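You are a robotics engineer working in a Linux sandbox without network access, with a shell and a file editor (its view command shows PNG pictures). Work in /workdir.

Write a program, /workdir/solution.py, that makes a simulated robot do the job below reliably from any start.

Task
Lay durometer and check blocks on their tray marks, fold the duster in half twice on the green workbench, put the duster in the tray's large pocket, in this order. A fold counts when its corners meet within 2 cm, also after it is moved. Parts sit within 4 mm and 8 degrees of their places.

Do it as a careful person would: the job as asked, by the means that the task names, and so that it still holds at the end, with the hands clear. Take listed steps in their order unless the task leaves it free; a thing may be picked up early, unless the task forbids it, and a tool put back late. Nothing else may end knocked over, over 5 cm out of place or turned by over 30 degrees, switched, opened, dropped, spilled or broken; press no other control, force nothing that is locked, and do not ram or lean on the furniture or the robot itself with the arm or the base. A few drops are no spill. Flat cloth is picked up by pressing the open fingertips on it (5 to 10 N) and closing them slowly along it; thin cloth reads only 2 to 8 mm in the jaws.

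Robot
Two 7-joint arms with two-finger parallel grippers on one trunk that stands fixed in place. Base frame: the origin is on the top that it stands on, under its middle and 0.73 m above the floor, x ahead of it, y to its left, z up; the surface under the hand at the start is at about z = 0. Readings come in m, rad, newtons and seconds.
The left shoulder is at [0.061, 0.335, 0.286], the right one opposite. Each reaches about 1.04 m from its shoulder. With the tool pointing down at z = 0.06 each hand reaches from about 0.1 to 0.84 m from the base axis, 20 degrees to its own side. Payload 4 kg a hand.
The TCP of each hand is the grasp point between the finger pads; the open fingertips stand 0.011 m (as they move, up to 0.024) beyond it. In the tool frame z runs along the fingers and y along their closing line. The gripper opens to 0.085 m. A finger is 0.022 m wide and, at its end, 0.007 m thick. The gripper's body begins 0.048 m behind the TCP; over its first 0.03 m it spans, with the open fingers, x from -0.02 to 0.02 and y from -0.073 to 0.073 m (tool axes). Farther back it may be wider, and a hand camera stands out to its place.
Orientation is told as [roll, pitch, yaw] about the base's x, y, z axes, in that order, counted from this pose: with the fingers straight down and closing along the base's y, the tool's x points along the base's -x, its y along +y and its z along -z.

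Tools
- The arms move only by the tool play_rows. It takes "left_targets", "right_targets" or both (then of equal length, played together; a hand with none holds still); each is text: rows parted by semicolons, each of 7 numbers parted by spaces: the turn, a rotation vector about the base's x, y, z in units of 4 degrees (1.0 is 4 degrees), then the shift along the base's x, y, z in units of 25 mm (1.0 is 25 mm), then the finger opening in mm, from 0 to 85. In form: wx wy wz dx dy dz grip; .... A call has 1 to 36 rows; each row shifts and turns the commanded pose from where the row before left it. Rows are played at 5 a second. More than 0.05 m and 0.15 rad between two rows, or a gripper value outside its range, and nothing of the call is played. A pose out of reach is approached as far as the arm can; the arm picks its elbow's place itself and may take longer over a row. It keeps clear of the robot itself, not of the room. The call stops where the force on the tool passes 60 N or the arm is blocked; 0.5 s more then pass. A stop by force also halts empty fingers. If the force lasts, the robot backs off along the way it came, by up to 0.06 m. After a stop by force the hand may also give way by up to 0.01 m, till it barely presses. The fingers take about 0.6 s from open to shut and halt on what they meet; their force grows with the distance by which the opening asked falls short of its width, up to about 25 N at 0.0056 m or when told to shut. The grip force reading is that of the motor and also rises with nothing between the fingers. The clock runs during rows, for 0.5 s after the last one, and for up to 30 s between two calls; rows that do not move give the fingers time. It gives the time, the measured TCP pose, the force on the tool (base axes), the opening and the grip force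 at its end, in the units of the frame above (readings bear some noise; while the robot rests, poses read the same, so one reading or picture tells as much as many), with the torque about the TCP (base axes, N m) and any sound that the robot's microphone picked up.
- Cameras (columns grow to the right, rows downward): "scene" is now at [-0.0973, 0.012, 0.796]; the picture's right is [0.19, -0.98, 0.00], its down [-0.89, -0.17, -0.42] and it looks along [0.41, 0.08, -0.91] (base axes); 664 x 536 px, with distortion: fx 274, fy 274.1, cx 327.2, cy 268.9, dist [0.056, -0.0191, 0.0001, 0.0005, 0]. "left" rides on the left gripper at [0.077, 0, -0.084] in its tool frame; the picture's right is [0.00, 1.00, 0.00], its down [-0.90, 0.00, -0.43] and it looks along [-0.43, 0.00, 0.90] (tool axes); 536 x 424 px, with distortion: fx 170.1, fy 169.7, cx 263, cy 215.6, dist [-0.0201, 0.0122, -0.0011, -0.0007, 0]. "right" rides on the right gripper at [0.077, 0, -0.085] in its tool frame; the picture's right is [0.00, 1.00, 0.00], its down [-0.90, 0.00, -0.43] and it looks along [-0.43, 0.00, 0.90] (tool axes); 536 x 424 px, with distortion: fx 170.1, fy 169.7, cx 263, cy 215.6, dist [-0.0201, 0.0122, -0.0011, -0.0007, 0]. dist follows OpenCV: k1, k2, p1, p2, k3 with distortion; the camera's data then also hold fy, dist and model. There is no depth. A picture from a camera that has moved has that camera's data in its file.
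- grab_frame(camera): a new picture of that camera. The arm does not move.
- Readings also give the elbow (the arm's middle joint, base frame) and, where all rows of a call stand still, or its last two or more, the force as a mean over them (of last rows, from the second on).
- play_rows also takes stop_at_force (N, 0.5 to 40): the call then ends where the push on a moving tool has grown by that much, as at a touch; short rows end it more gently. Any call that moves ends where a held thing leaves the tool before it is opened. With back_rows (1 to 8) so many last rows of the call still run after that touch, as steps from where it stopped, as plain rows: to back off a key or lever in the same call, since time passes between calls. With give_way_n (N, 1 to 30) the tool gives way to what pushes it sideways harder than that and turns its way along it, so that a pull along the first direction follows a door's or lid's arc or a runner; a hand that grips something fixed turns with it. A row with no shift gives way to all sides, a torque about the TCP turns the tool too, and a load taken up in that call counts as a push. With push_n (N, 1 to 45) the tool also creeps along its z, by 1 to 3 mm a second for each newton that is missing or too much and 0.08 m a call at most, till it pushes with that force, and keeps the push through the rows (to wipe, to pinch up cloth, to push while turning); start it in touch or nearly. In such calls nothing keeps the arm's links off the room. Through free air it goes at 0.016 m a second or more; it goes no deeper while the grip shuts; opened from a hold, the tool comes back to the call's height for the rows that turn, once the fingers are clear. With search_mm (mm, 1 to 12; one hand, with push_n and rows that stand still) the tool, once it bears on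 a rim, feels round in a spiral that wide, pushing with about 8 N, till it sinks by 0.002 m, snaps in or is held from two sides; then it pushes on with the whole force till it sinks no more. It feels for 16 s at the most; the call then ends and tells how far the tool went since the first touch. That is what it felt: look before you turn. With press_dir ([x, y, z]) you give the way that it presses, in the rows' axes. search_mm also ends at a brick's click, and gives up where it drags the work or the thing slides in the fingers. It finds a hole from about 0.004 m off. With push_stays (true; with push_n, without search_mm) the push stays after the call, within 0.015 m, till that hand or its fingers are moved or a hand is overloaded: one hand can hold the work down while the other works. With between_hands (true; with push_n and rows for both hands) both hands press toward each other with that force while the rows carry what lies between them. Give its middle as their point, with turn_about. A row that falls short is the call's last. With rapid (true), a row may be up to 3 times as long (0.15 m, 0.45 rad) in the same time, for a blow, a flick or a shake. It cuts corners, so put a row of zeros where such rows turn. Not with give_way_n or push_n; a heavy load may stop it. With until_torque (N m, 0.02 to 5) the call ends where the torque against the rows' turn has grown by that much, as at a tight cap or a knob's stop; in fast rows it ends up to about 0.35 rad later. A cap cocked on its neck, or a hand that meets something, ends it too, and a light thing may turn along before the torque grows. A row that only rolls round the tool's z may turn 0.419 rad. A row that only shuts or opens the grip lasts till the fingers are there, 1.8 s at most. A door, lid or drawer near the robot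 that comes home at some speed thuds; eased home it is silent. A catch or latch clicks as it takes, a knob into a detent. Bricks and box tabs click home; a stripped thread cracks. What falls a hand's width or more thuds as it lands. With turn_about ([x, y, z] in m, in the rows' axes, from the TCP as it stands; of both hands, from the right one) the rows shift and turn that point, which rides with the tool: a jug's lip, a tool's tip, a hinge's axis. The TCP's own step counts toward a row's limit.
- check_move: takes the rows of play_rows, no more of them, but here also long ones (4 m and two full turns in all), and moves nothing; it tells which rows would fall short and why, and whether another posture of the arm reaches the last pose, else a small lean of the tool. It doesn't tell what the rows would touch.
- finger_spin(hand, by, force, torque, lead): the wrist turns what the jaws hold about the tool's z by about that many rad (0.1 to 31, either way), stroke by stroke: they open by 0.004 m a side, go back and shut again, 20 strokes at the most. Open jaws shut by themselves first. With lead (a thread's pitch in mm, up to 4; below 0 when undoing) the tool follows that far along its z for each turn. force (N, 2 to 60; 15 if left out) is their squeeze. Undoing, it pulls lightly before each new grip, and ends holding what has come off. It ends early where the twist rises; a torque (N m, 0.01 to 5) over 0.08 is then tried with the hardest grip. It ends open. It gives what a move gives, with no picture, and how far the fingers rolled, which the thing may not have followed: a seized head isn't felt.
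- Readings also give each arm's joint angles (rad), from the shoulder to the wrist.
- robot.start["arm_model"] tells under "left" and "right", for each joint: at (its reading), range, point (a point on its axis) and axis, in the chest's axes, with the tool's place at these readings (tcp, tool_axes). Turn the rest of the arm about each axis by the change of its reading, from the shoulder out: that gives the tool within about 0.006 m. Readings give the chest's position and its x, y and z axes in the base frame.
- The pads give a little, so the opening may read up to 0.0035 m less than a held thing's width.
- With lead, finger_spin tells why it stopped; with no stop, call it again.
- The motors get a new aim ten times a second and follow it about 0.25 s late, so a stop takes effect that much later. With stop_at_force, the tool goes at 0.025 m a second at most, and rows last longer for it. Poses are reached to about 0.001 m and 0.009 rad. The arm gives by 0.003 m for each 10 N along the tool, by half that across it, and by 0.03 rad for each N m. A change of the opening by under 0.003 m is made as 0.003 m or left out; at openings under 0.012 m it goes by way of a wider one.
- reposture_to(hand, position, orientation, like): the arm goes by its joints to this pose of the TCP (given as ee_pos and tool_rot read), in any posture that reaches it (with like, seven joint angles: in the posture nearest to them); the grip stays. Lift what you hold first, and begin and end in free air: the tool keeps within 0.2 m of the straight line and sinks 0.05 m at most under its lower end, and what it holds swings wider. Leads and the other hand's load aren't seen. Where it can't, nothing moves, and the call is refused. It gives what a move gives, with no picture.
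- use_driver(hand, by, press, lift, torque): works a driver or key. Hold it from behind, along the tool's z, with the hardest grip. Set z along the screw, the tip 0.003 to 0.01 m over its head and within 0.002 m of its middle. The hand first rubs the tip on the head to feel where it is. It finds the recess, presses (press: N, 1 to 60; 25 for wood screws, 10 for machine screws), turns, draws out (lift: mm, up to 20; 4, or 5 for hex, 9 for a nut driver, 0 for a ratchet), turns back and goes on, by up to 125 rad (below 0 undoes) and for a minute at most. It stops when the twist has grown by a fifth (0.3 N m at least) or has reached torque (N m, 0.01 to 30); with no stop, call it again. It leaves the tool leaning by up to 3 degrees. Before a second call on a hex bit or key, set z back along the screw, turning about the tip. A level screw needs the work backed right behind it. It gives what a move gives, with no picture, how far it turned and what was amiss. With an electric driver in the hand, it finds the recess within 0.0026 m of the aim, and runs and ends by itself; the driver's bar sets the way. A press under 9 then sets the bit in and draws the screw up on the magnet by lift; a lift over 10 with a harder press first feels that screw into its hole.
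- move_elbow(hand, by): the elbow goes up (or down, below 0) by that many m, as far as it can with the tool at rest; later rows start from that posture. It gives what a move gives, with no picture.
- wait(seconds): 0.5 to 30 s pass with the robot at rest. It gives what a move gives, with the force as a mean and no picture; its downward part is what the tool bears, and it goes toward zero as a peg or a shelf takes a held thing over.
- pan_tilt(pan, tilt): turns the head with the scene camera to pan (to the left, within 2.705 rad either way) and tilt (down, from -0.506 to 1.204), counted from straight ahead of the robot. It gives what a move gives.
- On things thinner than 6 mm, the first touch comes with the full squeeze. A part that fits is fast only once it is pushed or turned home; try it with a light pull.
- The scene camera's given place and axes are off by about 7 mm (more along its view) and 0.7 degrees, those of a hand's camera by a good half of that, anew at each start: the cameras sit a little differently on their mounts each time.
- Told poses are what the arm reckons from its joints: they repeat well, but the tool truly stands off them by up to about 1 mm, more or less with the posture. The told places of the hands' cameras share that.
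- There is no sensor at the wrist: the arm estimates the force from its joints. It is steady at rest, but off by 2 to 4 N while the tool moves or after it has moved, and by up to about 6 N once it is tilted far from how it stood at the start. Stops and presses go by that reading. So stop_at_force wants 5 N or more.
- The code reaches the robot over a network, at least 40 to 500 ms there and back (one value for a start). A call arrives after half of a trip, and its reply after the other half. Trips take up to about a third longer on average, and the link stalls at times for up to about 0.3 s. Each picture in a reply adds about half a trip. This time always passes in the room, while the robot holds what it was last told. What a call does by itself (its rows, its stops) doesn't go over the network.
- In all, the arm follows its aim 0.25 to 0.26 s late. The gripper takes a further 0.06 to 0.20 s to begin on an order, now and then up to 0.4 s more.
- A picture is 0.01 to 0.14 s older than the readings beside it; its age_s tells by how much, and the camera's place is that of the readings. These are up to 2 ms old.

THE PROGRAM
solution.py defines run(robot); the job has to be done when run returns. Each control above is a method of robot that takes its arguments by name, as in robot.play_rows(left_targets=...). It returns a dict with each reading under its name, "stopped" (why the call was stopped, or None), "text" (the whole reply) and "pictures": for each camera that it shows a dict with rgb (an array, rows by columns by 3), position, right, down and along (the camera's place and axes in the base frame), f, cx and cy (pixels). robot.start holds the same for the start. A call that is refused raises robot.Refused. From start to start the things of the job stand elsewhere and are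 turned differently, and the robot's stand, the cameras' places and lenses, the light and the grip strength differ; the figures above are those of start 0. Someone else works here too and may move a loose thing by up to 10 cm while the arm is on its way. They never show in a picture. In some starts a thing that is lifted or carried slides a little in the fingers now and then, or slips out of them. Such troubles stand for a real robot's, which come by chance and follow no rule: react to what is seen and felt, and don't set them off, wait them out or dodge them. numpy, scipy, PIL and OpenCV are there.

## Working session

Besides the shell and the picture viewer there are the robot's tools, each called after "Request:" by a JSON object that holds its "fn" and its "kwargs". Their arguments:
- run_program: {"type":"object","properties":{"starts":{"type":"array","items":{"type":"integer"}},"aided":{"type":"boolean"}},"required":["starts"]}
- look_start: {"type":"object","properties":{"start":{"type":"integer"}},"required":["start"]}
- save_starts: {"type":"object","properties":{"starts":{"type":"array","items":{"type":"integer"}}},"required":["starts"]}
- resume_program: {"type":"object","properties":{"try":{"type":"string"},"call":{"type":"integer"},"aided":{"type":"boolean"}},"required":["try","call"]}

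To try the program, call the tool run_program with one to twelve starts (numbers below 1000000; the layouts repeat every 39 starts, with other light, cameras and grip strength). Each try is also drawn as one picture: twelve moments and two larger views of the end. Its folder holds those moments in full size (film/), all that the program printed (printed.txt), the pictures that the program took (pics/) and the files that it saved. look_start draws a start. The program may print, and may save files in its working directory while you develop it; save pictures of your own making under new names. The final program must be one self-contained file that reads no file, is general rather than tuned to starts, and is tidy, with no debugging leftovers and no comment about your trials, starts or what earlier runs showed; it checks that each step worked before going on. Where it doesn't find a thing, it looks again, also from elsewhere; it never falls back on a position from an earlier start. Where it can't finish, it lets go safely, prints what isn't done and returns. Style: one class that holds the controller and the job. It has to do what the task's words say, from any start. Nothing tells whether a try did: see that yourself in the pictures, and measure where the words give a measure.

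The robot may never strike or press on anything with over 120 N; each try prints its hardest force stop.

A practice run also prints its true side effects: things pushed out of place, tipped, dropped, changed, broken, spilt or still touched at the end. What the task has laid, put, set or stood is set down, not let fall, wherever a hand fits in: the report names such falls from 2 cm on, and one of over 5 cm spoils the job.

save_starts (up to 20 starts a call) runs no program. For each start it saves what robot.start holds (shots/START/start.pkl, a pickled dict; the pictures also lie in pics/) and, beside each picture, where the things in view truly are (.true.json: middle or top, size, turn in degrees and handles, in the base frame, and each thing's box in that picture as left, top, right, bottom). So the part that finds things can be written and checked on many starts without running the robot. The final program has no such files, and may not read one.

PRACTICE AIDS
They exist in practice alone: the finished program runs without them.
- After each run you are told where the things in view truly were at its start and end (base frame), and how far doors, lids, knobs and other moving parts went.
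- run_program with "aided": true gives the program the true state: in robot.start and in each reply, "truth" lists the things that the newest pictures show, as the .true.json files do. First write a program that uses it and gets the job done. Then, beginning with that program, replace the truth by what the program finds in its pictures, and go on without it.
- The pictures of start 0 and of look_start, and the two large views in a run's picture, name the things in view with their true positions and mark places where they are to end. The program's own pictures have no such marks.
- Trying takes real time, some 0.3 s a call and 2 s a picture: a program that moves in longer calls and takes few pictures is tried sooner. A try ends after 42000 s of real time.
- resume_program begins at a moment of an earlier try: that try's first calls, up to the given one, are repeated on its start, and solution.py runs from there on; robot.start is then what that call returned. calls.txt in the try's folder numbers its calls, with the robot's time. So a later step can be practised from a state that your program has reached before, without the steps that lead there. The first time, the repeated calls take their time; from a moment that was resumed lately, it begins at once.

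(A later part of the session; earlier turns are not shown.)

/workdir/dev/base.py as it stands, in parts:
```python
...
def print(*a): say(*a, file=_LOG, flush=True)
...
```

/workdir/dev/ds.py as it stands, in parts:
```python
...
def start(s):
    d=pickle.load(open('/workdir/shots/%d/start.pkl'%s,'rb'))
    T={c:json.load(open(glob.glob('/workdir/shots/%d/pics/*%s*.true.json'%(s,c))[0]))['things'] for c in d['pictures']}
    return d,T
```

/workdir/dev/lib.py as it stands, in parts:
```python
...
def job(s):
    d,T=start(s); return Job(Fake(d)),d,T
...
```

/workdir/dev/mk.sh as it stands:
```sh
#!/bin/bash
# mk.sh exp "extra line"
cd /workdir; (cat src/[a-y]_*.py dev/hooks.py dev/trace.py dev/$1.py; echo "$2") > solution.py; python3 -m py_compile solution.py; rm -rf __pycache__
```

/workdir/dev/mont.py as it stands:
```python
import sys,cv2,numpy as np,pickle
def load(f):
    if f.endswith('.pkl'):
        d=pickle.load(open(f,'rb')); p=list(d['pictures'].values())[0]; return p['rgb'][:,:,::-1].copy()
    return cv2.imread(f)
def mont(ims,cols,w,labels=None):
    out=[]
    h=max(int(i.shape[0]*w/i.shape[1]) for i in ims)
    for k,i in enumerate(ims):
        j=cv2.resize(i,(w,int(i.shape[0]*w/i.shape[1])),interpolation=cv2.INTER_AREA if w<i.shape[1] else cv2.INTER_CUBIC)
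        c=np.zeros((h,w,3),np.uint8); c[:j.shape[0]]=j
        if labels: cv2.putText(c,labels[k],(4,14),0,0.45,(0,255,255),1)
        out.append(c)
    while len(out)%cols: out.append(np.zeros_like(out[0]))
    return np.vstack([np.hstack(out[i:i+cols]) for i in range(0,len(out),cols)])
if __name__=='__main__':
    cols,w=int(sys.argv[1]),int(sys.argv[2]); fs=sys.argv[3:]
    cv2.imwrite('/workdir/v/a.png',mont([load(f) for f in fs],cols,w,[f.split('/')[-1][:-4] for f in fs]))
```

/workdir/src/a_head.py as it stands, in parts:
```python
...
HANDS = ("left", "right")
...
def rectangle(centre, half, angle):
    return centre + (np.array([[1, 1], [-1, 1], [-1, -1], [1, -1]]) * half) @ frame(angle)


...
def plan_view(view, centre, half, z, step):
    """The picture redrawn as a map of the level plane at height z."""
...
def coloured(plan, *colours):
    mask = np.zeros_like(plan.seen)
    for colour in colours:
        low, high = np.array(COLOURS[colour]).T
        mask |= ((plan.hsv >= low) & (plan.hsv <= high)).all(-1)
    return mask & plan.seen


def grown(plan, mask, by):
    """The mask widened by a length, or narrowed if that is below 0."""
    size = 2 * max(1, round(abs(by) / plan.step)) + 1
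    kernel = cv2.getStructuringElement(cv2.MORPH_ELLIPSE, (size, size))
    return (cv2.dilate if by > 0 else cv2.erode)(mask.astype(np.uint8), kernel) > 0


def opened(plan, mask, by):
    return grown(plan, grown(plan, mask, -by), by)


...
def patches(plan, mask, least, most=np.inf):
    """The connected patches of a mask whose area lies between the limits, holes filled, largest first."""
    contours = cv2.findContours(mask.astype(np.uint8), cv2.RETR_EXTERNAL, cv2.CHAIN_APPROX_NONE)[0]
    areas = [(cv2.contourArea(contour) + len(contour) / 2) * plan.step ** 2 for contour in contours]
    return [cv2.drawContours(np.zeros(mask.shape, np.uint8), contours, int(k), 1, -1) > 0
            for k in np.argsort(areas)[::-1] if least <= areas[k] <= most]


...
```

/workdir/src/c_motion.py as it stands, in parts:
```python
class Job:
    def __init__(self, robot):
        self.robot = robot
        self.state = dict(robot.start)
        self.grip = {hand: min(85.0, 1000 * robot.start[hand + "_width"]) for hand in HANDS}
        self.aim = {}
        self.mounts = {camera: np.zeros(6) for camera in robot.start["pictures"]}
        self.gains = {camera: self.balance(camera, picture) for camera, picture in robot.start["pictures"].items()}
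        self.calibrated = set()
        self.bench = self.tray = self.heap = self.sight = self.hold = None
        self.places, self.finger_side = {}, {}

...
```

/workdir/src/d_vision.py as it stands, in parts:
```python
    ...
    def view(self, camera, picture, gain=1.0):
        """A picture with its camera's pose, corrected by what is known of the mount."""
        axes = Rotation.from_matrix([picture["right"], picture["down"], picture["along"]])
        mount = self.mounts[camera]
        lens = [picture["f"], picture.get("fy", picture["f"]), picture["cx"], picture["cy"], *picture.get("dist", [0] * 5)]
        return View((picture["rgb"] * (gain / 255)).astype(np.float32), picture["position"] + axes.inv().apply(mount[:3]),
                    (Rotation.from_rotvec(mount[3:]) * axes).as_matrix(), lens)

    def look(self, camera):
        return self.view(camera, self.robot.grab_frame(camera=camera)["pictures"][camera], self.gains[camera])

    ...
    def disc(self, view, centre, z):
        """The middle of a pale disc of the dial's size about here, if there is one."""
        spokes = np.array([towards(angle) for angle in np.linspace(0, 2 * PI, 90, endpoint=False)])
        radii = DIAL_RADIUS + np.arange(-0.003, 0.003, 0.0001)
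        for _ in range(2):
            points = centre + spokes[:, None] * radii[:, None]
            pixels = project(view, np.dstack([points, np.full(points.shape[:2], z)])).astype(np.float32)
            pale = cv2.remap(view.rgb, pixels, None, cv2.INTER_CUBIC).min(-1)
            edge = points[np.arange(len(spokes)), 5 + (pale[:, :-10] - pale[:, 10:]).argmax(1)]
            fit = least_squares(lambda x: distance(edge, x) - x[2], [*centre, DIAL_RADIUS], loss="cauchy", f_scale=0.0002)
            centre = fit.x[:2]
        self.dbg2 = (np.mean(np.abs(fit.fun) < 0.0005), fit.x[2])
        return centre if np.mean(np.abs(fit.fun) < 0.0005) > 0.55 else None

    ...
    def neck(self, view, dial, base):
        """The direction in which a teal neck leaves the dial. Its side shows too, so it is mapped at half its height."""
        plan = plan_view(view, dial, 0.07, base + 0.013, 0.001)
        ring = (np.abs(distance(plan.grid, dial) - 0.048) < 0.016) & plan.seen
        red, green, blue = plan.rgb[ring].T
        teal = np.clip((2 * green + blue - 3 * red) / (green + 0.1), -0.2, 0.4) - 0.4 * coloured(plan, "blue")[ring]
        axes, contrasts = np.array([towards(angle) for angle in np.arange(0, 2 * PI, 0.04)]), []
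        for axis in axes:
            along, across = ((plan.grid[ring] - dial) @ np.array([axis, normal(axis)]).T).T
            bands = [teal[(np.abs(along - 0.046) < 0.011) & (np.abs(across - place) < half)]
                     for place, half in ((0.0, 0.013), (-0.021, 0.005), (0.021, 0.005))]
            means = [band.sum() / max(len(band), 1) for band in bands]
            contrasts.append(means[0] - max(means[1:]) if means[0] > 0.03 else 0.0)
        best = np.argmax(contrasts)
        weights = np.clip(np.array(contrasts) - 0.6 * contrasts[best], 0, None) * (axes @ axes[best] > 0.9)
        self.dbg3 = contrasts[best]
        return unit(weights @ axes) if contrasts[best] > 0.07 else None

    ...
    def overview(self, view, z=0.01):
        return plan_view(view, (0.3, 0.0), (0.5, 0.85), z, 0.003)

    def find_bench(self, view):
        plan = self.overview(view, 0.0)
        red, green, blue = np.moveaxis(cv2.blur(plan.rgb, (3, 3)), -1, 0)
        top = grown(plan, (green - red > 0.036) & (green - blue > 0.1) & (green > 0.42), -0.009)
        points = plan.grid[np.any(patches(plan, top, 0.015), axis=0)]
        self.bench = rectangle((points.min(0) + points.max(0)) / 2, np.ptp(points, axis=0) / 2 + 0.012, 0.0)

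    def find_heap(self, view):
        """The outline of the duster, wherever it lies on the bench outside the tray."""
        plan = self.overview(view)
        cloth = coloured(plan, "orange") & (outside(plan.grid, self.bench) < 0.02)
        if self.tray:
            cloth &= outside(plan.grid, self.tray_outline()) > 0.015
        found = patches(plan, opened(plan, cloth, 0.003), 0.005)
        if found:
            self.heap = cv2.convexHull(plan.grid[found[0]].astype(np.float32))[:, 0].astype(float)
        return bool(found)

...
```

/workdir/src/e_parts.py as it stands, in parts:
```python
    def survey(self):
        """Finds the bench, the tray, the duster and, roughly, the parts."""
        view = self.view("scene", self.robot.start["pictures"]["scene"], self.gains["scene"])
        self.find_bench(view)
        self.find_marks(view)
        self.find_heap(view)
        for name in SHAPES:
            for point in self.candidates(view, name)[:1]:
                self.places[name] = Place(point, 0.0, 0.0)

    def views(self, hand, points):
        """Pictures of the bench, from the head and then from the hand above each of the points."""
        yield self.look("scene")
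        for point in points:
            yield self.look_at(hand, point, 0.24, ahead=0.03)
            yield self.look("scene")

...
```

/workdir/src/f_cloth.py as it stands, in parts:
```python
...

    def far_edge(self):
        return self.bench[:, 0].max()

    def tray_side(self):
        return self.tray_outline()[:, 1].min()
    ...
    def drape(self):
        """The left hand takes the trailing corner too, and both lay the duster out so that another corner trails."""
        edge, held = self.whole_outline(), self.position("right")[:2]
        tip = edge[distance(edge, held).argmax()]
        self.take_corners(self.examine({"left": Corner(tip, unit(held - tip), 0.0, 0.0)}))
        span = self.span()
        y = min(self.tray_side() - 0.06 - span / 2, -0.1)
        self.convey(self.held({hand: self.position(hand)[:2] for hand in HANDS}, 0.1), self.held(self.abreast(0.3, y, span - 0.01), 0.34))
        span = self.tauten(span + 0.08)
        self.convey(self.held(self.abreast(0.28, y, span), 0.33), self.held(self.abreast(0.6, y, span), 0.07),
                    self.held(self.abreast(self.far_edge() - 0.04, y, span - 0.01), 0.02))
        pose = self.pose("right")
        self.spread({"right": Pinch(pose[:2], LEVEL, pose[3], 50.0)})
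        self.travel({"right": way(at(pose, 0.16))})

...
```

```bash
cd /workdir; cat dev/x5.py dev/e12.py dev/view.py dev/crop.py dev/lv.py dev/lib.py; ls runs shots | head -150; df -h . | tail -1
```

```text
def tipz(j, h): return j.position(h)[2] - tip_depth(1000 * j.width(h))
def nip(j, spots, w, press=0.002, rows=8, anchored=True):
    """spots: hand -> (inner face of the staying finger, unit vector to the other finger, yaw)"""
    W = w if isinstance(w, dict) else {h: w for h in spots}
    def P(h, ww, z):
        a, u, y = spots[h]
        return way(at(a + u * (ww if anchored else W[h]) / 2000, tip_depth(ww) + z), y, ww, LEVEL)
    j.move({h: [P(h, W[h], 0.04), P(h, W[h], 0.008), P(h, W[h], -0.001)] for h in spots}, step=[0.045, 0.03, 0.005], hold=1)
    dz = {h: tipz(j, h) for h in spots}
    j.move({h: [P(h, ww, dz[h] - 0.001 - press) for ww in np.linspace(W[h], 14, rows + 1)] + [P(h, 0, dz[h] - 0.002)] for h in spots}, pressing=True, hold=2)
    for h in spots: show(j, 'shut dz %.1f' % (dz[h] * 1000), h)
    return dz
def unnip(j, spots, w, dz, press=0.002, rows=8, up=0.09):
    W = w if isinstance(w, dict) else {h: w for h in spots}
    def P(h, ww, z):
        a, u, y = spots[h]
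        return way(at(a + u * ww / 2000, tip_depth(ww) + z), y, ww, LEVEL)
    j.move({h: [P(h, 0, 0.012), P(h, 0, dz[h] - 0.001 - press)] for h in spots}, step=[0.03, 0.005], hold=1)
    for h in spots: show(j, 'down', h)
    j.move({h: [P(h, ww, dz[h] - 0.001 - press) for ww in np.linspace(14, W[h], rows + 1)] for h in spots}, pressing=True, hold=2)
    for h in spots: show(j, 'spread', h)
    j.move({h: [P(h, W[h], 0.01), P(h, W[h], up)] for h in spots}, pressing=True, step=[0.006, 0.045])
def sweep(j, ends, d, pts, **kw):
    return j.move({h: [way(at(ends[h] + np.array(d) * s, z + 0.024)) for s, z in pts] for h in ends}, **kw)
def letgo(j, hs, w=22, up=0.1):
    q = {h: j.position(h) for h in hs}
    j.move({h: [way(grip=w), way(q[h] + 0.003 * UP), way(q[h] + 0.015 * UP), way(q[h] + up * UP)] for h in hs}, step=0.03)
def gaps(C, pairs=((1, 0), (2, 0), (3, 0))): return ' '.join(mm(C[a] - C[b]) for a, b in pairs)
def worst(C): return 'max %d' % (1000 * max(np.linalg.norm(a - b) for a in C for b in C))
def sides(C): return mm([np.linalg.norm(C[k] - C[(k + 1) % 4]) for k in range(4)])
def top(j): return truth(j, 'duster')[0]['top_z']
F1P = [(1, 2), (0, 3)]
def a1(j, s0, w):
    j.grip = {h: 0 for h in HANDS}
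    j.move({h: way(j.position(h) + 0.006 * UP) for h in HANDS}); letgo(j, HANDS, up=0.06)
    C = snap(j, 'left', 'flat'); print('flat', sides(C))
    B = {'left': unit([1, -1]), 'right': unit([1, 1])}; I = {'left': 2, 'right': 3}
    sp = {h: (C[I[h], :2] + B[h] * (s0[h] + w / 1000), -B[h], j.yaw_for(h, C[I[h]], heading(B[h]) + PI / 2)) for h in HANDS}
    j.travel({h: way(at(sp[h][0], 0.08), sp[h][2], w) for h in HANDS})
    dz = nip(j, sp, w)
    C = snap(j, 'left', 'nip'); snap(j, 'right', 'nip'); print('nip', [mm(C[I[h]] - at(j.position(h), 0)) for h in HANDS], [j.width(h) for h in HANDS], top(j))
    ends = {h: sp[h][0] for h in HANDS}
    sweep(j, ends, (1, 0), [(0.01, 0.05), (0.06, 0.15)], step=0.03, hold=2)
    C = snap(j, 'left', 'up'); snap(j, 'right', 'up'); print('up', [mm(C[I[h]] - j.position(h)) for h in HANDS], [j.width(h) for h in HANDS])
    sweep(j, ends, (1, 0), [(0.01, 0.05), (-0.005, 0.015)], step=0.03)
    unnip(j, sp, w + 10, dz)
    C = snap(j, 'left', 'un'); snap(j, 'right', 'un'); print('un', sides(C), [mm(C[I[h]]) for h in HANDS], [mm([distance(C[I[h]], sp[h][0])]) for h in HANDS], top(j))
def run(robot):
    j = Job(robot); j.grip = {h: 1000 * j.width(h) for h in HANDS}
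    EXP(j)
def comb(j, spots, w1=85, press=0.001, rows=12, up=0.09, w0=14):
    def P(h, ww, z):
        a, u, y = spots[h]
        return way(at(a + u * ww / 2000, tip_depth(ww) + z), y, ww, LEVEL)
    j.move({h: [P(h, w0, 0.05), P(h, w0, 0.008), P(h, w0, -0.001)] for h in spots}, step=[0.045, 0.03, 0.005], hold=1)
    dz = {h: tipz(j, h) for h in spots}
    j.move({h: [P(h, ww, dz[h] - 0.001 - press) for ww in np.linspace(w0, w1, rows + 1)] for h in spots}, pressing=True, hold=2)
    for h in spots: show(j, 'combed dz %.1f' % (1000 * dz[h]), h)
    j.move({h: [P(h, w1, 0.01), P(h, w1, up)] for h in spots}, pressing=True, step=[0.006, 0.045])
def a2(j, s0, w):
    j.grip = {h: 0 for h in HANDS}
    j.move({h: way(j.position(h) + 0.006 * UP) for h in HANDS}); letgo(j, HANDS, up=0.06)
    C = snap(j, 'left', 'flat'); print('flat', sides(C))
    B = {'left': unit([1, -1]), 'right': unit([1, 1])}; I = {'left': 2, 'right': 3}; K = {'left': 1, 'right': 0}
    sp = {h: (C[I[h], :2] + B[h] * (s0[h] + w[h] / 1000), -B[h], j.yaw_for(h, C[I[h]], heading(B[h]) + PI / 2)) for h in HANDS}
    j.travel({h: way(at(sp[h][0], 0.08), sp[h][2], w[h]) for h in HANDS})
    dz = nip(j, sp, w)
    C = snap(j, 'left', 'nip'); print('nip', [mm(C[I[h]] - at(j.position(h), 0)) for h in HANDS], [j.width(h) for h in HANDS], top(j))
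    q = {h: j.position(h)[:2] for h in HANDS}; M = {h: B[h] * [-1, 1] for h in HANDS}; turn = {'left': -PI / 2, 'right': PI / 2}
    ins = {h: (s0[h] + w[h] / 1000) for h in HANDS}
    goal = {h: np.array([0.585, q[h][1]]) + M[h] * [ins[h], 0] for h in HANDS}
    def path(goal, ts): return {h: [way(at(q[h] + (goal[h] - q[h]) * t, z + 0.024), sp[h][2] - turn[h] * t) for t, z in ts] for h in HANDS}
    j.move(path(goal, [(0.05, 0.04), (0.25, 0.1), (0.5, 0.115), (0.7, 0.09)]), step=0.03)
    C = snap(j, 'left', 'mid'); snap(j, 'right', 'mid')
    goal = {h: C[K[h], :2] + M[h] * ins[h] for h in HANDS}
    j.move(path(goal, [(0.92, 0.03), (1, 0.007)]), step=0.03)
    letgo(j, HANDS, up=0.06)
    C = snap(j, 'left', 'f1'); snap(j, 'right', 'f1'); print('f1', gaps(C, F1P), top(j))
    cs = {h: (C[K[h], :2] + M[h] * 0.1, -M[h], j.pose(h)[3]) for h in HANDS}
    comb(j, cs)
    C = snap(j, 'left', 'comb'); snap(j, 'right', 'comb'); print('comb', gaps(C, F1P), top(j), sides(C))
def go(b, paths, **kw): b.move({h: [(p, None, None) for p in ps] for h, ps in paths.items()}, **kw)
def letgo(b, hs, w=22, up=0.1):
    q = {h: b.pos(h) for h in hs}
    b.move({h: [(None, None, w), (q[h] + [0, 0, 0.003], None, w), (q[h] + [0, 0, 0.015], None, w), (q[h] + [0, 0, up], None, w)] for h in hs}, step=0.03)
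def shop(b, ends, d, L, idx, off, z1):
    hs = list(ends); d = np.array(d, float)
    def at(pts): return {h: [P(ends[h] + d * s, z + 0.024) for s, z in pts] for h in hs}
    q = {h: b.pos(h) for h in hs}
    go(b, {h: [P(q[h][:2] + d * 0.05, 0.12), P(q[h][:2] + d * 0.1, 0.3), P(ends[h] - d * 0.08, L + 0.06)] for h in hs}, step=0.035, hold=3)
    TC(b, 'scene', 'hang')
    go(b, at([(-0.05, L + 0.012), (0.01, L - 0.01), (0.21, L - 0.2)]), step=0.035)
    C = TC(b, 'left', 'half'); b.snap('right', 'half')
    goal = {h: C[idx[h], :2].mean(0) + off[h] for h in hs}
    go(b, {h: [P(goal[h] + d * s, z + 0.024) for s, z in [(0.17, 0.13), (0.13, 0.125), (0.02, z1 + 0.012), (0, z1)]] for h in hs}, step=0.03)
    TC(b, 'left', 'over')
    letgo(b, hs)
    C = TC(b, 'left', 'fold'); b.snap('right', 'fold')
    return C
def run(robot):
    b = Base(robot); b.grip = {h: 0 for h in HANDS}
    go(b, {h: [b.pos(h) + [0, 0, 0.006]] for h in HANDS}); letgo(b, HANDS)
    C = TC(b, 'left', 'flat')
    U = {'left': unit([-1, -1]), 'right': unit([-1, 1])}; I = {'left': 1, 'right': 0}
    scoop(b, {h: (C[I[h], :2] - 0.004 * U[h], U[h], b.yaw_for(h, C[I[h]], ang(U[h]) - PI / 2)) for h in HANDS}, 40, 0, 0.0015, 0.5, T=0.001, above=0.03, n=3)
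    TC(b, 'left', 'pinch')
    C = shop(b, {'left': np.array([0.55, 0.172]), 'right': np.array([0.55, -0.128])}, [-1, 0], 0.30, {'left': [2], 'right': [3]}, {'left': [-0.015, -0.015], 'right': [-0.015, 0.015]}, 0.012)
    u = unit([-1, -1]); c = C[[1, 2], :2]; m = c.mean(0); p = m + u * (((c - m) @ u).min() - 0.004)
    v = np.array([0, -1.0]); pn = np.array([C[2, 0] - 0.14, c[:, 1].max() + 0.004])
    b.move({'left': (P(pn + [-0.02, 0.05], 0.13), 0, 40), 'right': (P(p + [0, -0.05], 0.13), 0.75 * PI, 40)})
    scoop(b, {'right': (p, u, 0.75 * PI), 'left': (pn, v, 0)}, 40, 0, 0.002, 0.5, above=0.03, n=3)
    TC(b, 'left', 'pinch2')
    w = b.pos('right')[0] - b.pos('left')[0]
    C = shop(b, {'right': np.array([0.53, 0.15]), 'left': np.array([0.53 - w, 0.15])}, [0, -1], 0.31, {'left': [0, 3], 'right': [0, 3]}, {'left': [-0.015 - w, -0.015], 'right': [-0.015, -0.015]}, 0.014)
    m = C[:, :2].mean(0); p = m + [-0.08, -0.166]; v = np.array([0, 1.0])
    b.move({'right': ([0.4, -0.35, 0.25], None, None)}); b.move({'left': (P(p, 0.15), PI, 55)}); TC(b, 'left', 'before')
    scoop(b, {'left': (p, v, PI)}, 55, 0, 0.001, 0.5, T=0.004, above=0.03, n=3)
    q = b.pos('left'); T = np.array([0.367, 0.345])
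    go(b, {'left': [q + [0, 0.03, 0.06], q + [0, 0.1, 0.2], P(T + [0, 0.09], 0.22)]}, step=0.03, hold=3); TC(b, 'scene', 'carry')
    go(b, {'left': [P(T + [0, y], z + 0.032) for y, z in [(0.09, 0.15), (0.06, 0.125), (-0.05, 0.025), (-0.065, 0.012)]]}, step=0.03)
    letgo(b, ['left'], 30, 0.15); TC(b, 'left', 'end')
import sys,glob; sys.path.insert(0,'/workdir/dev')
from geo import *; from mont import *
cols,w=int(sys.argv[1]),int(sys.argv[2])
ims=[];lab=[]
for f in sys.argv[3:]:
    d=pickle.load(open(f,'rb')); p=pic(f)
    im=p['rgb'][:,:,::-1].copy()
    for du in [t for t in d.get('truth',[]) if t['name']=='duster']:
        for k,q in enumerate(proj(p,du['own_corners'])):
            if np.abs(q).max()<2000: cv2.circle(im,tuple(np.round(q).astype(int)),3,(255,0,0),1)
    im=im[:380,120:580] if im.shape[1]>600 else im[:330]
    ims.append(im); lab.append(f.split('start',1)[1][:-4].replace('snap_',''))
cv2.imwrite('/workdir/v/a.png',mont(ims,cols,w,lab))
import sys; sys.path.insert(0,'/workdir/dev')
from geo import *; from mont import *
cols,w,x0,y0,x1,y1=map(int,sys.argv[1:7]); ims=[];lab=[]
for f in sys.argv[7:]:
    im=pic(f)['rgb'][y0:y1,x0:x1,::-1].copy(); ims.append(cv2.resize(im,None,fx=w/(x1-x0),fy=w/(x1-x0),interpolation=cv2.INTER_CUBIC)); lab.append(f.split('/')[1][:3]+f.split('snap_')[1][:-4])
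cv2.imwrite('/workdir/v/a.png',mont(ims,cols,w,lab))
from lib import *
cols,w=int(sys.argv[1]),int(sys.argv[2]); ims=[];lab=[]
for f in sys.argv[3:]:
    j,v,d=lookv(f); im=d['picture']['rgb'][:,:,::-1].copy()
    for du in [t for t in d.get('truth',[]) if t['name']=='duster']:
        for k,q in enumerate(project(v,np.array(du['own_corners']))): cv2.circle(im,tuple(np.round(q).astype(int)),3,(255,0,0),1)
    ims.append(im[:380,90:610] if im.shape[1]>600 else im[:350]); lab.append(f.replace('start','').replace('look_','')[:-4])
cv2.imwrite('/workdir/v/a.png',mont(ims,cols,w,lab))
import sys,glob,json,os,pickle
import numpy as np,cv2
np.set_printoptions(precision=4,suppress=True,linewidth=200)
src=''.join(open(f).read() for f in sorted(glob.glob('/workdir/src/[a-y]_*.py')))
exec(compile(src,'sol','exec'),globals())
sys.path.insert(0,'/workdir/dev')
from ds import start
from mont import mont
class Fake:
    def __init__(s,d): s.start=d
def job(s):
    d,T=start(s); return Job(Fake(d)),d,T
def loadpic(f):
    p=json.load(open(f[:-4]+'.json')); p['rgb']=cv2.imread(f)[:,:,::-1]; return p
def bgr(x): return (np.clip(x,0,1)[:,:,::-1]*255).astype(np.uint8)
def lookv(f):
    d=pickle.load(open('/workdir/runs/'+f,'rb')); j=Job.__new__(Job); j.mounts={d['camera']:d['mount']}; j.state=d['state']
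    return j,j.view(d['camera'],d['picture'],d['gain']),d
runs:
003_start3
004_start0
005_start10
005_start20
005_start31
005_start5
006_start1
006_start11
006_start14
006_start22
006_start23
006_start25
006_start31
006_start7
007_start1
008_start1
009_start1
010_start1
011_start1
012_start1
013_start1
014_start1
015_start1
016_start1
017_start1
018_start1
019_start1
020_start1
021_start1
022_start1
023_start0
023_start1
023_start28
023_start9
024_start0
024_start1
024_start28
024_start9
025_start13
025_start23
025_start31
025_start36
025_start38
025_start4
025_start7
025_start9
026_start1
027_start1
028_start1
029_start1
030_start1
031_start1
032_start1
033_start1
034_start1
035_start1
036_start1
037_start1
038_start1
039_start1
040_start1

shots:
0
1
10
11
12
13
14
15
16
17
18
19
2
20
21
22
23
24
25
26
27
28
29
3
30
31
32
33
34
35
36
37
38
4
5
6
7
8
9
/dev/vda        252G  3.3G   78G   4% /
```

View /workdir/start0/pics/000_scene.png

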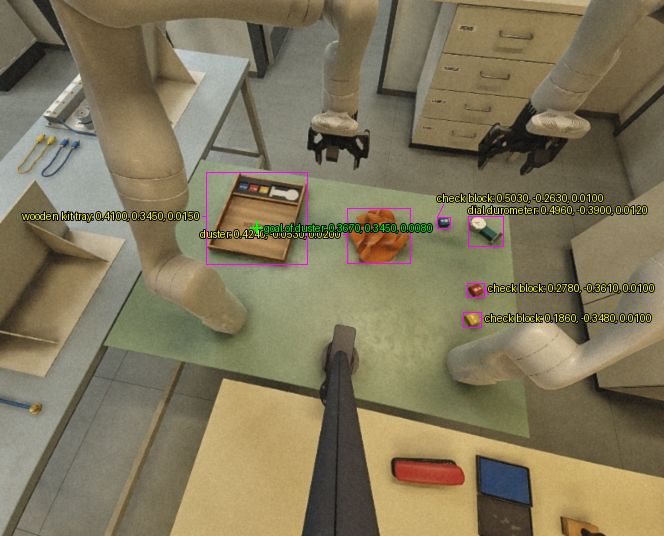

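```bash
cd /workdir; python3 - <<'E'
import re
p='src/d_vision.py'; s=open(p).read()
s=s.replace("        self.dbg2 = (np.mean(np.abs(fit.fun) < 0.0005), fit.x[2])\n","").replace("        self.dbg3 = contrasts[best]\n","")
open(p,'w').write(s)
E
cat > dev/t_edge.py <<'E'
from lib import *
for s in range(39):
    j,d,T=job(s); v=j.view('scene',d['pictures']['scene'],j.gains['scene']); j.find_bench(v)
    tray=[t for t in T if 'tray' in t['name']][0]; true=tray['centre'][0]+0.2
    out=[]
    for h in HANDS:
        v=j.view(h,d['pictures'][h],j.gains[h])
        plan=plan_view(v,(j.bench[:,0].max(),j.bench[:,1].mean()),(0.1,0.45),0.0,0.002)
        g=opened(plan,coloured(plan,'green'),0.002)
        g=np.any(patches(plan,g,0.002),axis=0)
        ends=np.where(g,plan.grid[...,0],0).max(0); ok=(ends>0)
        out.append(np.percentile(ends[ok],[50,75,90])-true)
    print(s,round(true,3),round(j.bench[:,0].max()-true,3),out)
E
cd dev; python3 t_edge.py 2>&1 | tail -42; cat ds.py
```

```text
Traceback (most recent call last):
  File "/workdir/dev/t_edge.py", line 4, in <module>
    tray=[t for t in T if 'tray' in t['name']][0]; true=tray['centre'][0]+0.2
                                    ~^^^^^^^^
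TypeError: string indices must be integers, not 'str'
import sys,json,glob,pickle,numpy as np,cv2
sys.path.insert(0,'/workdir/dev')
def start(s):
    d=pickle.load(open('/workdir/shots/%d/start.pkl'%s,'rb'))
    T={c:json.load(open(glob.glob('/workdir/shots/%d/pics/*%s*.true.json'%(s,c))[0]))['things'] for c in d['pictures']}
    return d,T
```

```bash
cd /workdir/dev; sed -i "s/for t in T if/for t in T['scene'] if/" t_edge.py; python3 t_edge.py 2>&1 | tail -42
```

```text
Traceback (most recent call last):
  File "/workdir/dev/t_edge.py", line 4, in <module>
    tray=[t for t in T['scene'] if 'tray' in t['name']][0]; true=tray['centre'][0]+0.2
                                                                 ~~~~^^^^^^^^^^
KeyError: 'centre'
```

```bash
cd /workdir/dev; python3 -c "
from ds import *
d,T=start(0)
for t in T['scene']: print(t)" | cut -c1-700
```

```text
{'name': 'dial durometer', 'centre': [0.496, -0.39, 0.012], 'size': [0.103, 0.05, 0.024], 'yaw': -127.0, 'tilt': 0, 'foot_top_z': [0.0, 0.024], 'box': [468, 216, 503, 246]}
{'name': 'check block', 'centre': [0.186, -0.348, 0.01], 'size': [0.03, 0.03, 0.02], 'yaw': -147.0, 'tilt': 0, 'foot_top_z': [0.0, 0.02], 'box': [463, 312, 481, 327]}
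{'name': 'check block', 'centre': [0.278, -0.361, 0.01], 'size': [0.03, 0.03, 0.02], 'yaw': -57.0, 'tilt': 0, 'foot_top_z': [0.0, 0.02], 'box': [467, 283, 484, 297]}
{'name': 'check block', 'centre': [0.503, -0.263, 0.01], 'size': [0.03, 0.03, 0.02], 'yaw': 106.0, 'tilt': 0, 'foot_top_z': [0.0, 0.02], 'box': [437, 217, 450, 228]}
{'name': 'duster', 'centre': [0.424, -0.053, 0.02], 'corners': [[0.31, -0.016, 0.018], [0.398, -0.152, 0.001], [0.523, -0.041, 0.001], [0.409, 0.049, 0.017]], 'top_z': 0.055, 'own_corners': [[0.507, -0.083, 0.021], [0.476, 0.027, 0.001], [0.422, -0.005, 0.033], [0.398, -0.152, 0.001]], 'lies_open': 0.25, 'box': [347, 208, 410, 263]}
{'name': 'green workbench', 'top': [0.27, 0.083, 0.0], 'size': [1.105, 0.68], 'yaw': 90.0}
{'name': "tray's large pocket", 'top': [0.367, 0.345, 0.008], 'size': [0.234, 0.208], 'yaw': 90.0}
{'name': 'wooden kit tray', 'centre': [0.41, 0.345, 0.015], 'size': [0.25, 0.31, 0.03], 'yaw': 90.0, 'tilt': 0, 'foot_top_z': [0.0, 0.03], 'box': [206, 172, 307, 264]}
```

```bash
cd /workdir/dev; sed -i "s/if 'tray' in t\['name'\]/if 'kit tray' in t['name']/" t_edge.py; python3 t_edge.py 2>&1 | tail -42
```

```text
0 0.61 0.024 [array([0.014, 0.11 , 0.122]), array([0.12 , 0.122, 0.122])]
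1 0.61 0.003 [array([0.091, 0.101, 0.101]), array([0.101, 0.101, 0.101])]
2 0.56 -0.007 [array([0.091, 0.091, 0.091]), array([0.091, 0.091, 0.091])]
3 0.61 0.021 [array([0.037, 0.119, 0.119]), array([0.117, 0.119, 0.119])]
Traceback (most recent call last):
  File "/workdir/dev/t_edge.py", line 4, in <module>
    tray=[t for t in T['scene'] if 'kit tray' in t['name']][0]; true=tray['centre'][0]+0.2
         ~~~~~~~~~~~~~~~~~~~~~~~~~~~~~~~~~~~~~~~~~~~~~~~~~~^^^
IndexError: list index out of range
```

```bash
cd /workdir/dev; cat > t_edge.py <<'E'
from lib import *
for s in range(39):
    j,d,T=job(s); v=j.view('scene',d['pictures']['scene'],j.gains['scene']); j.find_bench(v)
    b=[t for c in T for t in T[c] if 'green workbench' in t['name']][0]; true=b['top'][0]+0.34
    out=[]
    for h in HANDS:
        v=j.view(h,d['pictures'][h],j.gains[h])
        plan=plan_view(v,(j.bench[:,0].max(),j.bench[:,1].mean()),(0.1,0.45),0.0,0.002)
        red, green, blue = np.moveaxis(cv2.blur(plan.rgb, (3, 3)), -1, 0)
        g=opened(plan,(green - red > 0.036) & (green - blue > 0.1) & (green > 0.42),0.004)
        if not patches(plan,g,0.002): out.append(None); continue
        g=np.any(patches(plan,g,0.002),axis=0)
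        ends=np.where(g,plan.grid[...,0],0).max(0); ok=(ends>0)
        out.append(np.percentile(ends[ok],[50,75,90])-true)
    print(s,round(true,3),round(j.bench[:,0].max()-true,3),out)
E
python3 t_edge.py 2>&1 | tail -42
```

```text
0 0.61 0.024 [array([0.004, 0.006, 0.008]), array([0.008, 0.008, 0.01 ])]
1 0.61 0.003 [array([0.011, 0.013, 0.013]), array([0.007, 0.007, 0.009])]
2 0.56 -0.007 [array([0.005, 0.005, 0.007]), array([0.007, 0.007, 0.009])]
3 0.61 0.021 [array([0.017, 0.019, 0.019]), array([0.007, 0.007, 0.009])]
4 0.51 0.031 [array([0.007, 0.009, 0.009]), array([0.011, 0.011, 0.011])]
5 0.56 -0.001 [array([0.003, 0.005, 0.005]), array([0.007, 0.009, 0.009])]
6 0.56 0.017 [array([0.013, 0.013, 0.013]), array([0.009, 0.011, 0.011])]
7 0.61 0.015 [array([0.007, 0.007, 0.007]), array([0.011, 0.011, 0.011])]
8 0.51 -0.005 [array([0.003, 0.005, 0.005]), array([0.005, 0.007, 0.007])]
9 0.51 0.025 [array([0.013 , 0.013 , 0.0134]), array([0.011, 0.013, 0.013])]
10 0.51 0.019 [array([0.003, 0.005, 0.005]), array([0.013, 0.015, 0.015])]
11 0.56 0.038 [array([0.008, 0.008, 0.008]), array([0.006, 0.008, 0.008])]
12 0.56 0.011 [array([-0.001,  0.001,  0.001]), array([0.009, 0.011, 0.011])]
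13 0.51 0.019 [array([0.007, 0.009, 0.011]), array([0.009, 0.009, 0.009])]
14 0.56 0.011 [array([0.003, 0.005, 0.005]), array([0.007, 0.007, 0.007])]
15 0.56 0.008 [array([0.008, 0.008, 0.01 ]), array([0.01 , 0.012, 0.012])]
16 0.56 0.005 [array([0.011, 0.011, 0.011]), array([0.011, 0.011, 0.013])]
17 0.61 0.024 [array([0.008, 0.01 , 0.01 ]), array([0.01 , 0.012, 0.012])]
18 0.56 0.023 [array([0.009, 0.009, 0.009]), array([0.003, 0.005, 0.005])]
19 0.56 0.023 [array([0.009, 0.011, 0.011]), array([0.007, 0.007, 0.007])]
20 0.56 0.014 [array([0.006, 0.006, 0.008]), array([0.002, 0.002, 0.004])]
21 0.56 0.023 [array([0.007, 0.007, 0.009]), array([0.005, 0.007, 0.007])]
22 0.61 0.003 [array([0.007, 0.007, 0.007]), array([0.013, 0.013, 0.015])]
23 0.56 0.02 [array([0.006, 0.008, 0.008]), array([0.01 , 0.012, 0.012])]
24 0.51 0.025 [array([0.005, 0.005, 0.005]), array([0.013, 0.015, 0.015])]
25 0.61 -0.003 [array([0.009, 0.009, 0.009]), array([0.007, 0.007, 0.009])]
26 0.56 0.023 [array([0.011, 0.011, 0.013]), array([0.013, 0.015, 0.015])]
27 0.61 0.006 [array([0.008, 0.01 , 0.01 ]), array([0.008, 0.01 , 0.01 ])]
28 0.61 0.009 [array([0.007, 0.007, 0.009]), array([0.009, 0.011, 0.011])]
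29 0.61 0.036 [array([0.012, 0.012, 0.012]), array([0.002, 0.006, 0.008])]
30 0.61 0.021 [array([0.011, 0.013, 0.013]), array([0.003, 0.005, 0.005])]
31 0.56 0.011 [array([0.007, 0.007, 0.007]), array([0.009, 0.009, 0.011])]
32 0.56 0.014 [array([0.004, 0.004, 0.006]), array([0.014, 0.014, 0.014])]
33 0.51 0.007 [array([0.005, 0.007, 0.007]), array([0.015, 0.015, 0.017])]
34 0.56 0.047 [array([0.007, 0.007, 0.007]), array([0.009, 0.009, 0.009])]
35 0.56 0.005 [array([0.011, 0.011, 0.013]), array([0.011, 0.011, 0.013])]
36 0.56 0.011 [array([0.007, 0.011, 0.011]), array([0.015, 0.017, 0.017])]
37 0.56 0.017 [array([0.015, 0.015, 0.017]), array([0.015, 0.015, 0.015])]
38 0.56 0.005 [array([0.007, 0.009, 0.009]), array([0.001, 0.003, 0.003])]
```

```bash
cd /workdir; python3 - <<'E'
p='src/d_vision.py'; s=open(p).read()
old=s[s.index("    def find_bench(self, view):"):s.index("    def find_heap")]
new='''    def bench_top(self, plan):
        red, green, blue = np.moveaxis(cv2.blur(plan.rgb, (3, 3)), -1, 0)
        return grown(plan, (green - red > 0.036) & (green - blue > 0.1) & (green > 0.42), -0.009)

    def find_bench(self, view):
        plan = self.overview(view, 0.0)
        points = plan.grid[np.any(patches(plan, self.bench_top(plan), 0.015), axis=0)]
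        self.bench = rectangle((points.min(0) + points.max(0)) / 2, np.ptp(points, axis=0) / 2 + 0.012, 0.0)

    def find_far_edge(self, views):
        """How far ahead the bench ends, which the hands' cameras see better than the head's."""
        ends = []
        for view in views:
            plan = plan_view(view, (self.bench[:, 0].max(), self.bench[:, 1].mean()), (0.1, 0.45), 0.0, 0.003)
            for patch in patches(plan, self.bench_top(plan), 0.002):
                ends += list(np.where(patch, plan.grid[..., 0], 0).max(0)[patch.any(0)])
        self.far_edge = np.median(ends) if ends else self.bench[:, 0].max() - 0.02

'''
s=s.replace(old,new); open(p,'w').write(s)
p='src/e_parts.py'; s=open(p).read()
s=s.replace('''        view = self.view("scene", self.robot.start["pictures"]["scene"], self.gains["scene"])
        self.find_bench(view)
''','''        views = {camera: self.view(camera, picture, self.gains[camera]) for camera, picture in self.robot.start["pictures"].items()}
        view = views.pop("scene")
        self.find_bench(view)
        self.find_far_edge(views.values())
''')
open(p,'w').write(s)
p='src/c_motion.py'; s=open(p).read()
s=s.replace("self.bench = self.tray =","self.bench = self.far_edge = self.tray =");open(p,'w').write(s)
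p='src/f_cloth.py'; s=open(p).read()
s=s.replace('''    def far_edge(self):
        return self.bench[:, 0].max()

''','').replace("self.far_edge()","self.far_edge");open(p,'w').write(s)
E
cd dev; cat > t_edge.py <<'E'
from lib import *
o=[]
for s in range(39):
    j,d,T=job(s)
    try: j.survey()
    except Exception as e: print(s,e)
    b=[t for c in T for t in T[c] if 'green workbench' in t['name']][0]; true=b['top'][0]+0.34
    o.append(round(1000*(j.far_edge-true)))
print(o)
E
python3 t_edge.py; cd ..; dev/mk.sh u1 "PARTS=False"
```

```text
7 'Fake' object has no attribute 'grab_frame'
34 'Fake' object has no attribute 'grab_frame'
[-4, -1, -5, 5, 0, -5, 1, -1, -6, 3, -3, -2, -8, 0, -5, -2, 1, 2, -5, -2, -5, -2, -1, -2, -3, -1, 1, -1, -1, -1, -4, -2, -5, -3, -2, 1, 1, 4, -5]
```

Request:
{"fn": "run_program", "kwargs": {"starts": [0,2,9], "aided": true}}

```text
start 0: the program ran to its end; ended at 97 s after 39 calls; force stops 0; side effects: none; picture: runs/041_start0/film.png
truly, at the start (base frame, m): dial durometer middle [0.496, -0.39, 0.012], turned -127.0 degrees; check block middle [0.186, -0.348, 0.01], turned -147.0 degrees; check block middle [0.278, -0.361, 0.01], turned -57.0 degrees; check block middle [0.503, -0.263, 0.01], turned 106.0 degrees; duster middle [0.424, -0.053, 0.02], its own corners [[0.507, -0.083, 0.021], [0.476, 0.027, 0.001], [0.422, -0.005, 0.033], [0.398, -0.152, 0.001]], 25% lying open; green workbench top [0.27, 0.083, 0.0], turned 90.0 degrees; tray's large pocket top [0.367, 0.345, 0.008], turned 90.0 degrees; wooden kit tray middle [0.41, 0.345, 0.015], turned 90.0 degrees
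truly, at the end (base frame, m): dial durometer middle [0.496, -0.39, 0.012], turned -127.0 degrees; check block middle [0.186, -0.348, 0.01], turned -147.0 degrees; check block middle [0.278, -0.361, 0.01], turned -57.0 degrees; check block middle [0.495, -0.264, 0.01], turned 112.0 degrees; duster middle [0.373, -0.018, 0.004], its own corners [[0.295, -0.078, 0.001], [0.211, 0.138, 0.001], [0.537, 0.138, 0.001], [0.526, -0.184, 0.027]], 82% lying open; green workbench top [0.27, 0.083, 0.0], turned 90.0 degrees; tray's large pocket top [0.367, 0.345, 0.008], turned 90.0 degrees; wooden kit tray middle [0.41, 0.345, 0.015], turned 90.0 degrees; stapler arm middle [-0.19, -0.229, 0.051], turned to -0.0 degrees (shut 0.0, open 9.0)
truly, parts that move: stapler arm turns from 0 (shut) to 9 (open) degrees: -0 at the start, -0 to -0 on the way, -0 at the end
 = f(j, *a, **k)
             ~^^^^^^^^^^^^
  File "solution.py", line 986, in examine
    raise Setback("its corner is not where it was seen")
<run_path>.Setback: its corner is not where it was seen

start 2: the program ran to its end; ended at 100 s after 42 calls; force stops 0; side effects: none; picture: runs/041_start2/film.png
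truly, at the start (base frame, m): dial durometer middle [0.191, -0.134, 0.012], turned -142.0 degrees; check block middle [0.419, -0.275, 0.01], turned 104.0 degrees; check block middle [0.329, -0.188, 0.01], turned -104.0 degrees; check block middle [0.331, -0.252, 0.01], turned -56.0 degrees; duster middle [0.338, 0.043, 0.019], its own corners [[0.427, 0.015, 0.016], [0.369, 0.114, 0.001], [0.335, 0.111, 0.022], [0.277, -0.044, 0.001]], 27% lying open; green workbench top [0.22, 0.133, 0.0], turned 90.0 degrees; tray's large pocket top [0.317, 0.395, 0.008], turned 90.0 degrees; wooden kit tray middle [0.36, 0.395, 0.015], turned 90.0 degrees
truly, at the end (base frame, m): dial durometer middle [0.162, -0.157, 0.012], turned -147.0 degrees; check block middle [0.419, -0.275, 0.01], turned 104.0 degrees; check block middle [0.332, -0.194, 0.01], turned -124.0 degrees; check block middle [0.331, -0.252, 0.01], turned -56.0 degrees; duster middle [0.354, -0.057, 0.008], its own corners [[0.51, 0.002, 0.016], [0.19, 0.067, 0.001], [0.343, -0.077, 0.009], [0.534, -0.085, 0.001]], 52% lying open; green workbench top [0.22, 0.133, 0.0], turned 90.0 degrees; tray's large pocket top [0.317, 0.395, 0.008], turned 90.0 degrees; wooden kit tray middle [0.36, 0.395, 0.015], turned 90.0 degrees; stapler arm middle [-0.24, -0.179, 0.051], turned to -0.0 degrees (shut 0.0, open 9.0); stapler middle [-0.24, -0.18, 0.026], turned 100.0 degrees
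truly, parts that move: stapler arm turns from 0 (shut) to 9 (open) degrees: -0 at the start, -0 to -0 on the way, -0 at the end
 = f(j, *a, **k)
             ~^^^^^^^^^^^^
  File "solution.py", line 986, in examine
    raise Setback("its corner is not where it was seen")
<run_path>.Setback: its corner is not where it was seen

start 9: the program ran to its end; ended at 41 s after 14 calls; force stops 0; side effects: hk cloth is still touched; picture: runs/041_start9/film.png
truly, at the start (base frame, m): dial durometer middle [0.375, -0.397, 0.012], turned 25.0 degrees; check block middle [0.139, -0.3, 0.01], turned -72.0 degrees; check block middle [0.428, -0.229, 0.01], turned 89.0 degrees; check block middle [0.355, -0.21, 0.01], turned -7.0 degrees; duster middle [0.274, 0.012, 0.019], its own corners [[0.351, -0.032, 0.028], [0.296, 0.082, 0.001], [0.253, 0.142, 0.006], [0.263, -0.067, 0.001]], 30% lying open; green workbench top [0.17, 0.083, 0.0], turned 90.0 degrees; tray's large pocket top [0.267, 0.345, 0.008], turned 90.0 degrees; wooden kit tray middle [0.31, 0.345, 0.015], turned 90.0 degrees
truly, at the end (base frame, m): dial durometer middle [0.375, -0.397, 0.012], turned 25.0 degrees; check block middle [0.139, -0.3, 0.01], turned -72.0 degrees; check block middle [0.428, -0.229, 0.01], turned 89.0 degrees; check block middle [0.353, -0.219, 0.01], turned -3.0 degrees; duster middle [0.307, -0.246, 0.228], its own corners [[0.35, -0.239, 0.076], [0.29, -0.262, 0.062], [0.324, -0.182, 0.204], [0.284, -0.273, 0.239]], 10% lying open; green workbench top [0.17, 0.083, 0.0], turned 90.0 degrees; tray's large pocket top [0.267, 0.345, 0.008], turned 90.0 degrees
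en
    self.check_cloth(*HANDS)
    ~~~~~~~~~~~~~~~~^^^^^^^^
  File "solution.py", line 1018, in check_cloth
    raise Setback("it is not in the fingers")
<run_path>.Setback: it is not in the fingers
```

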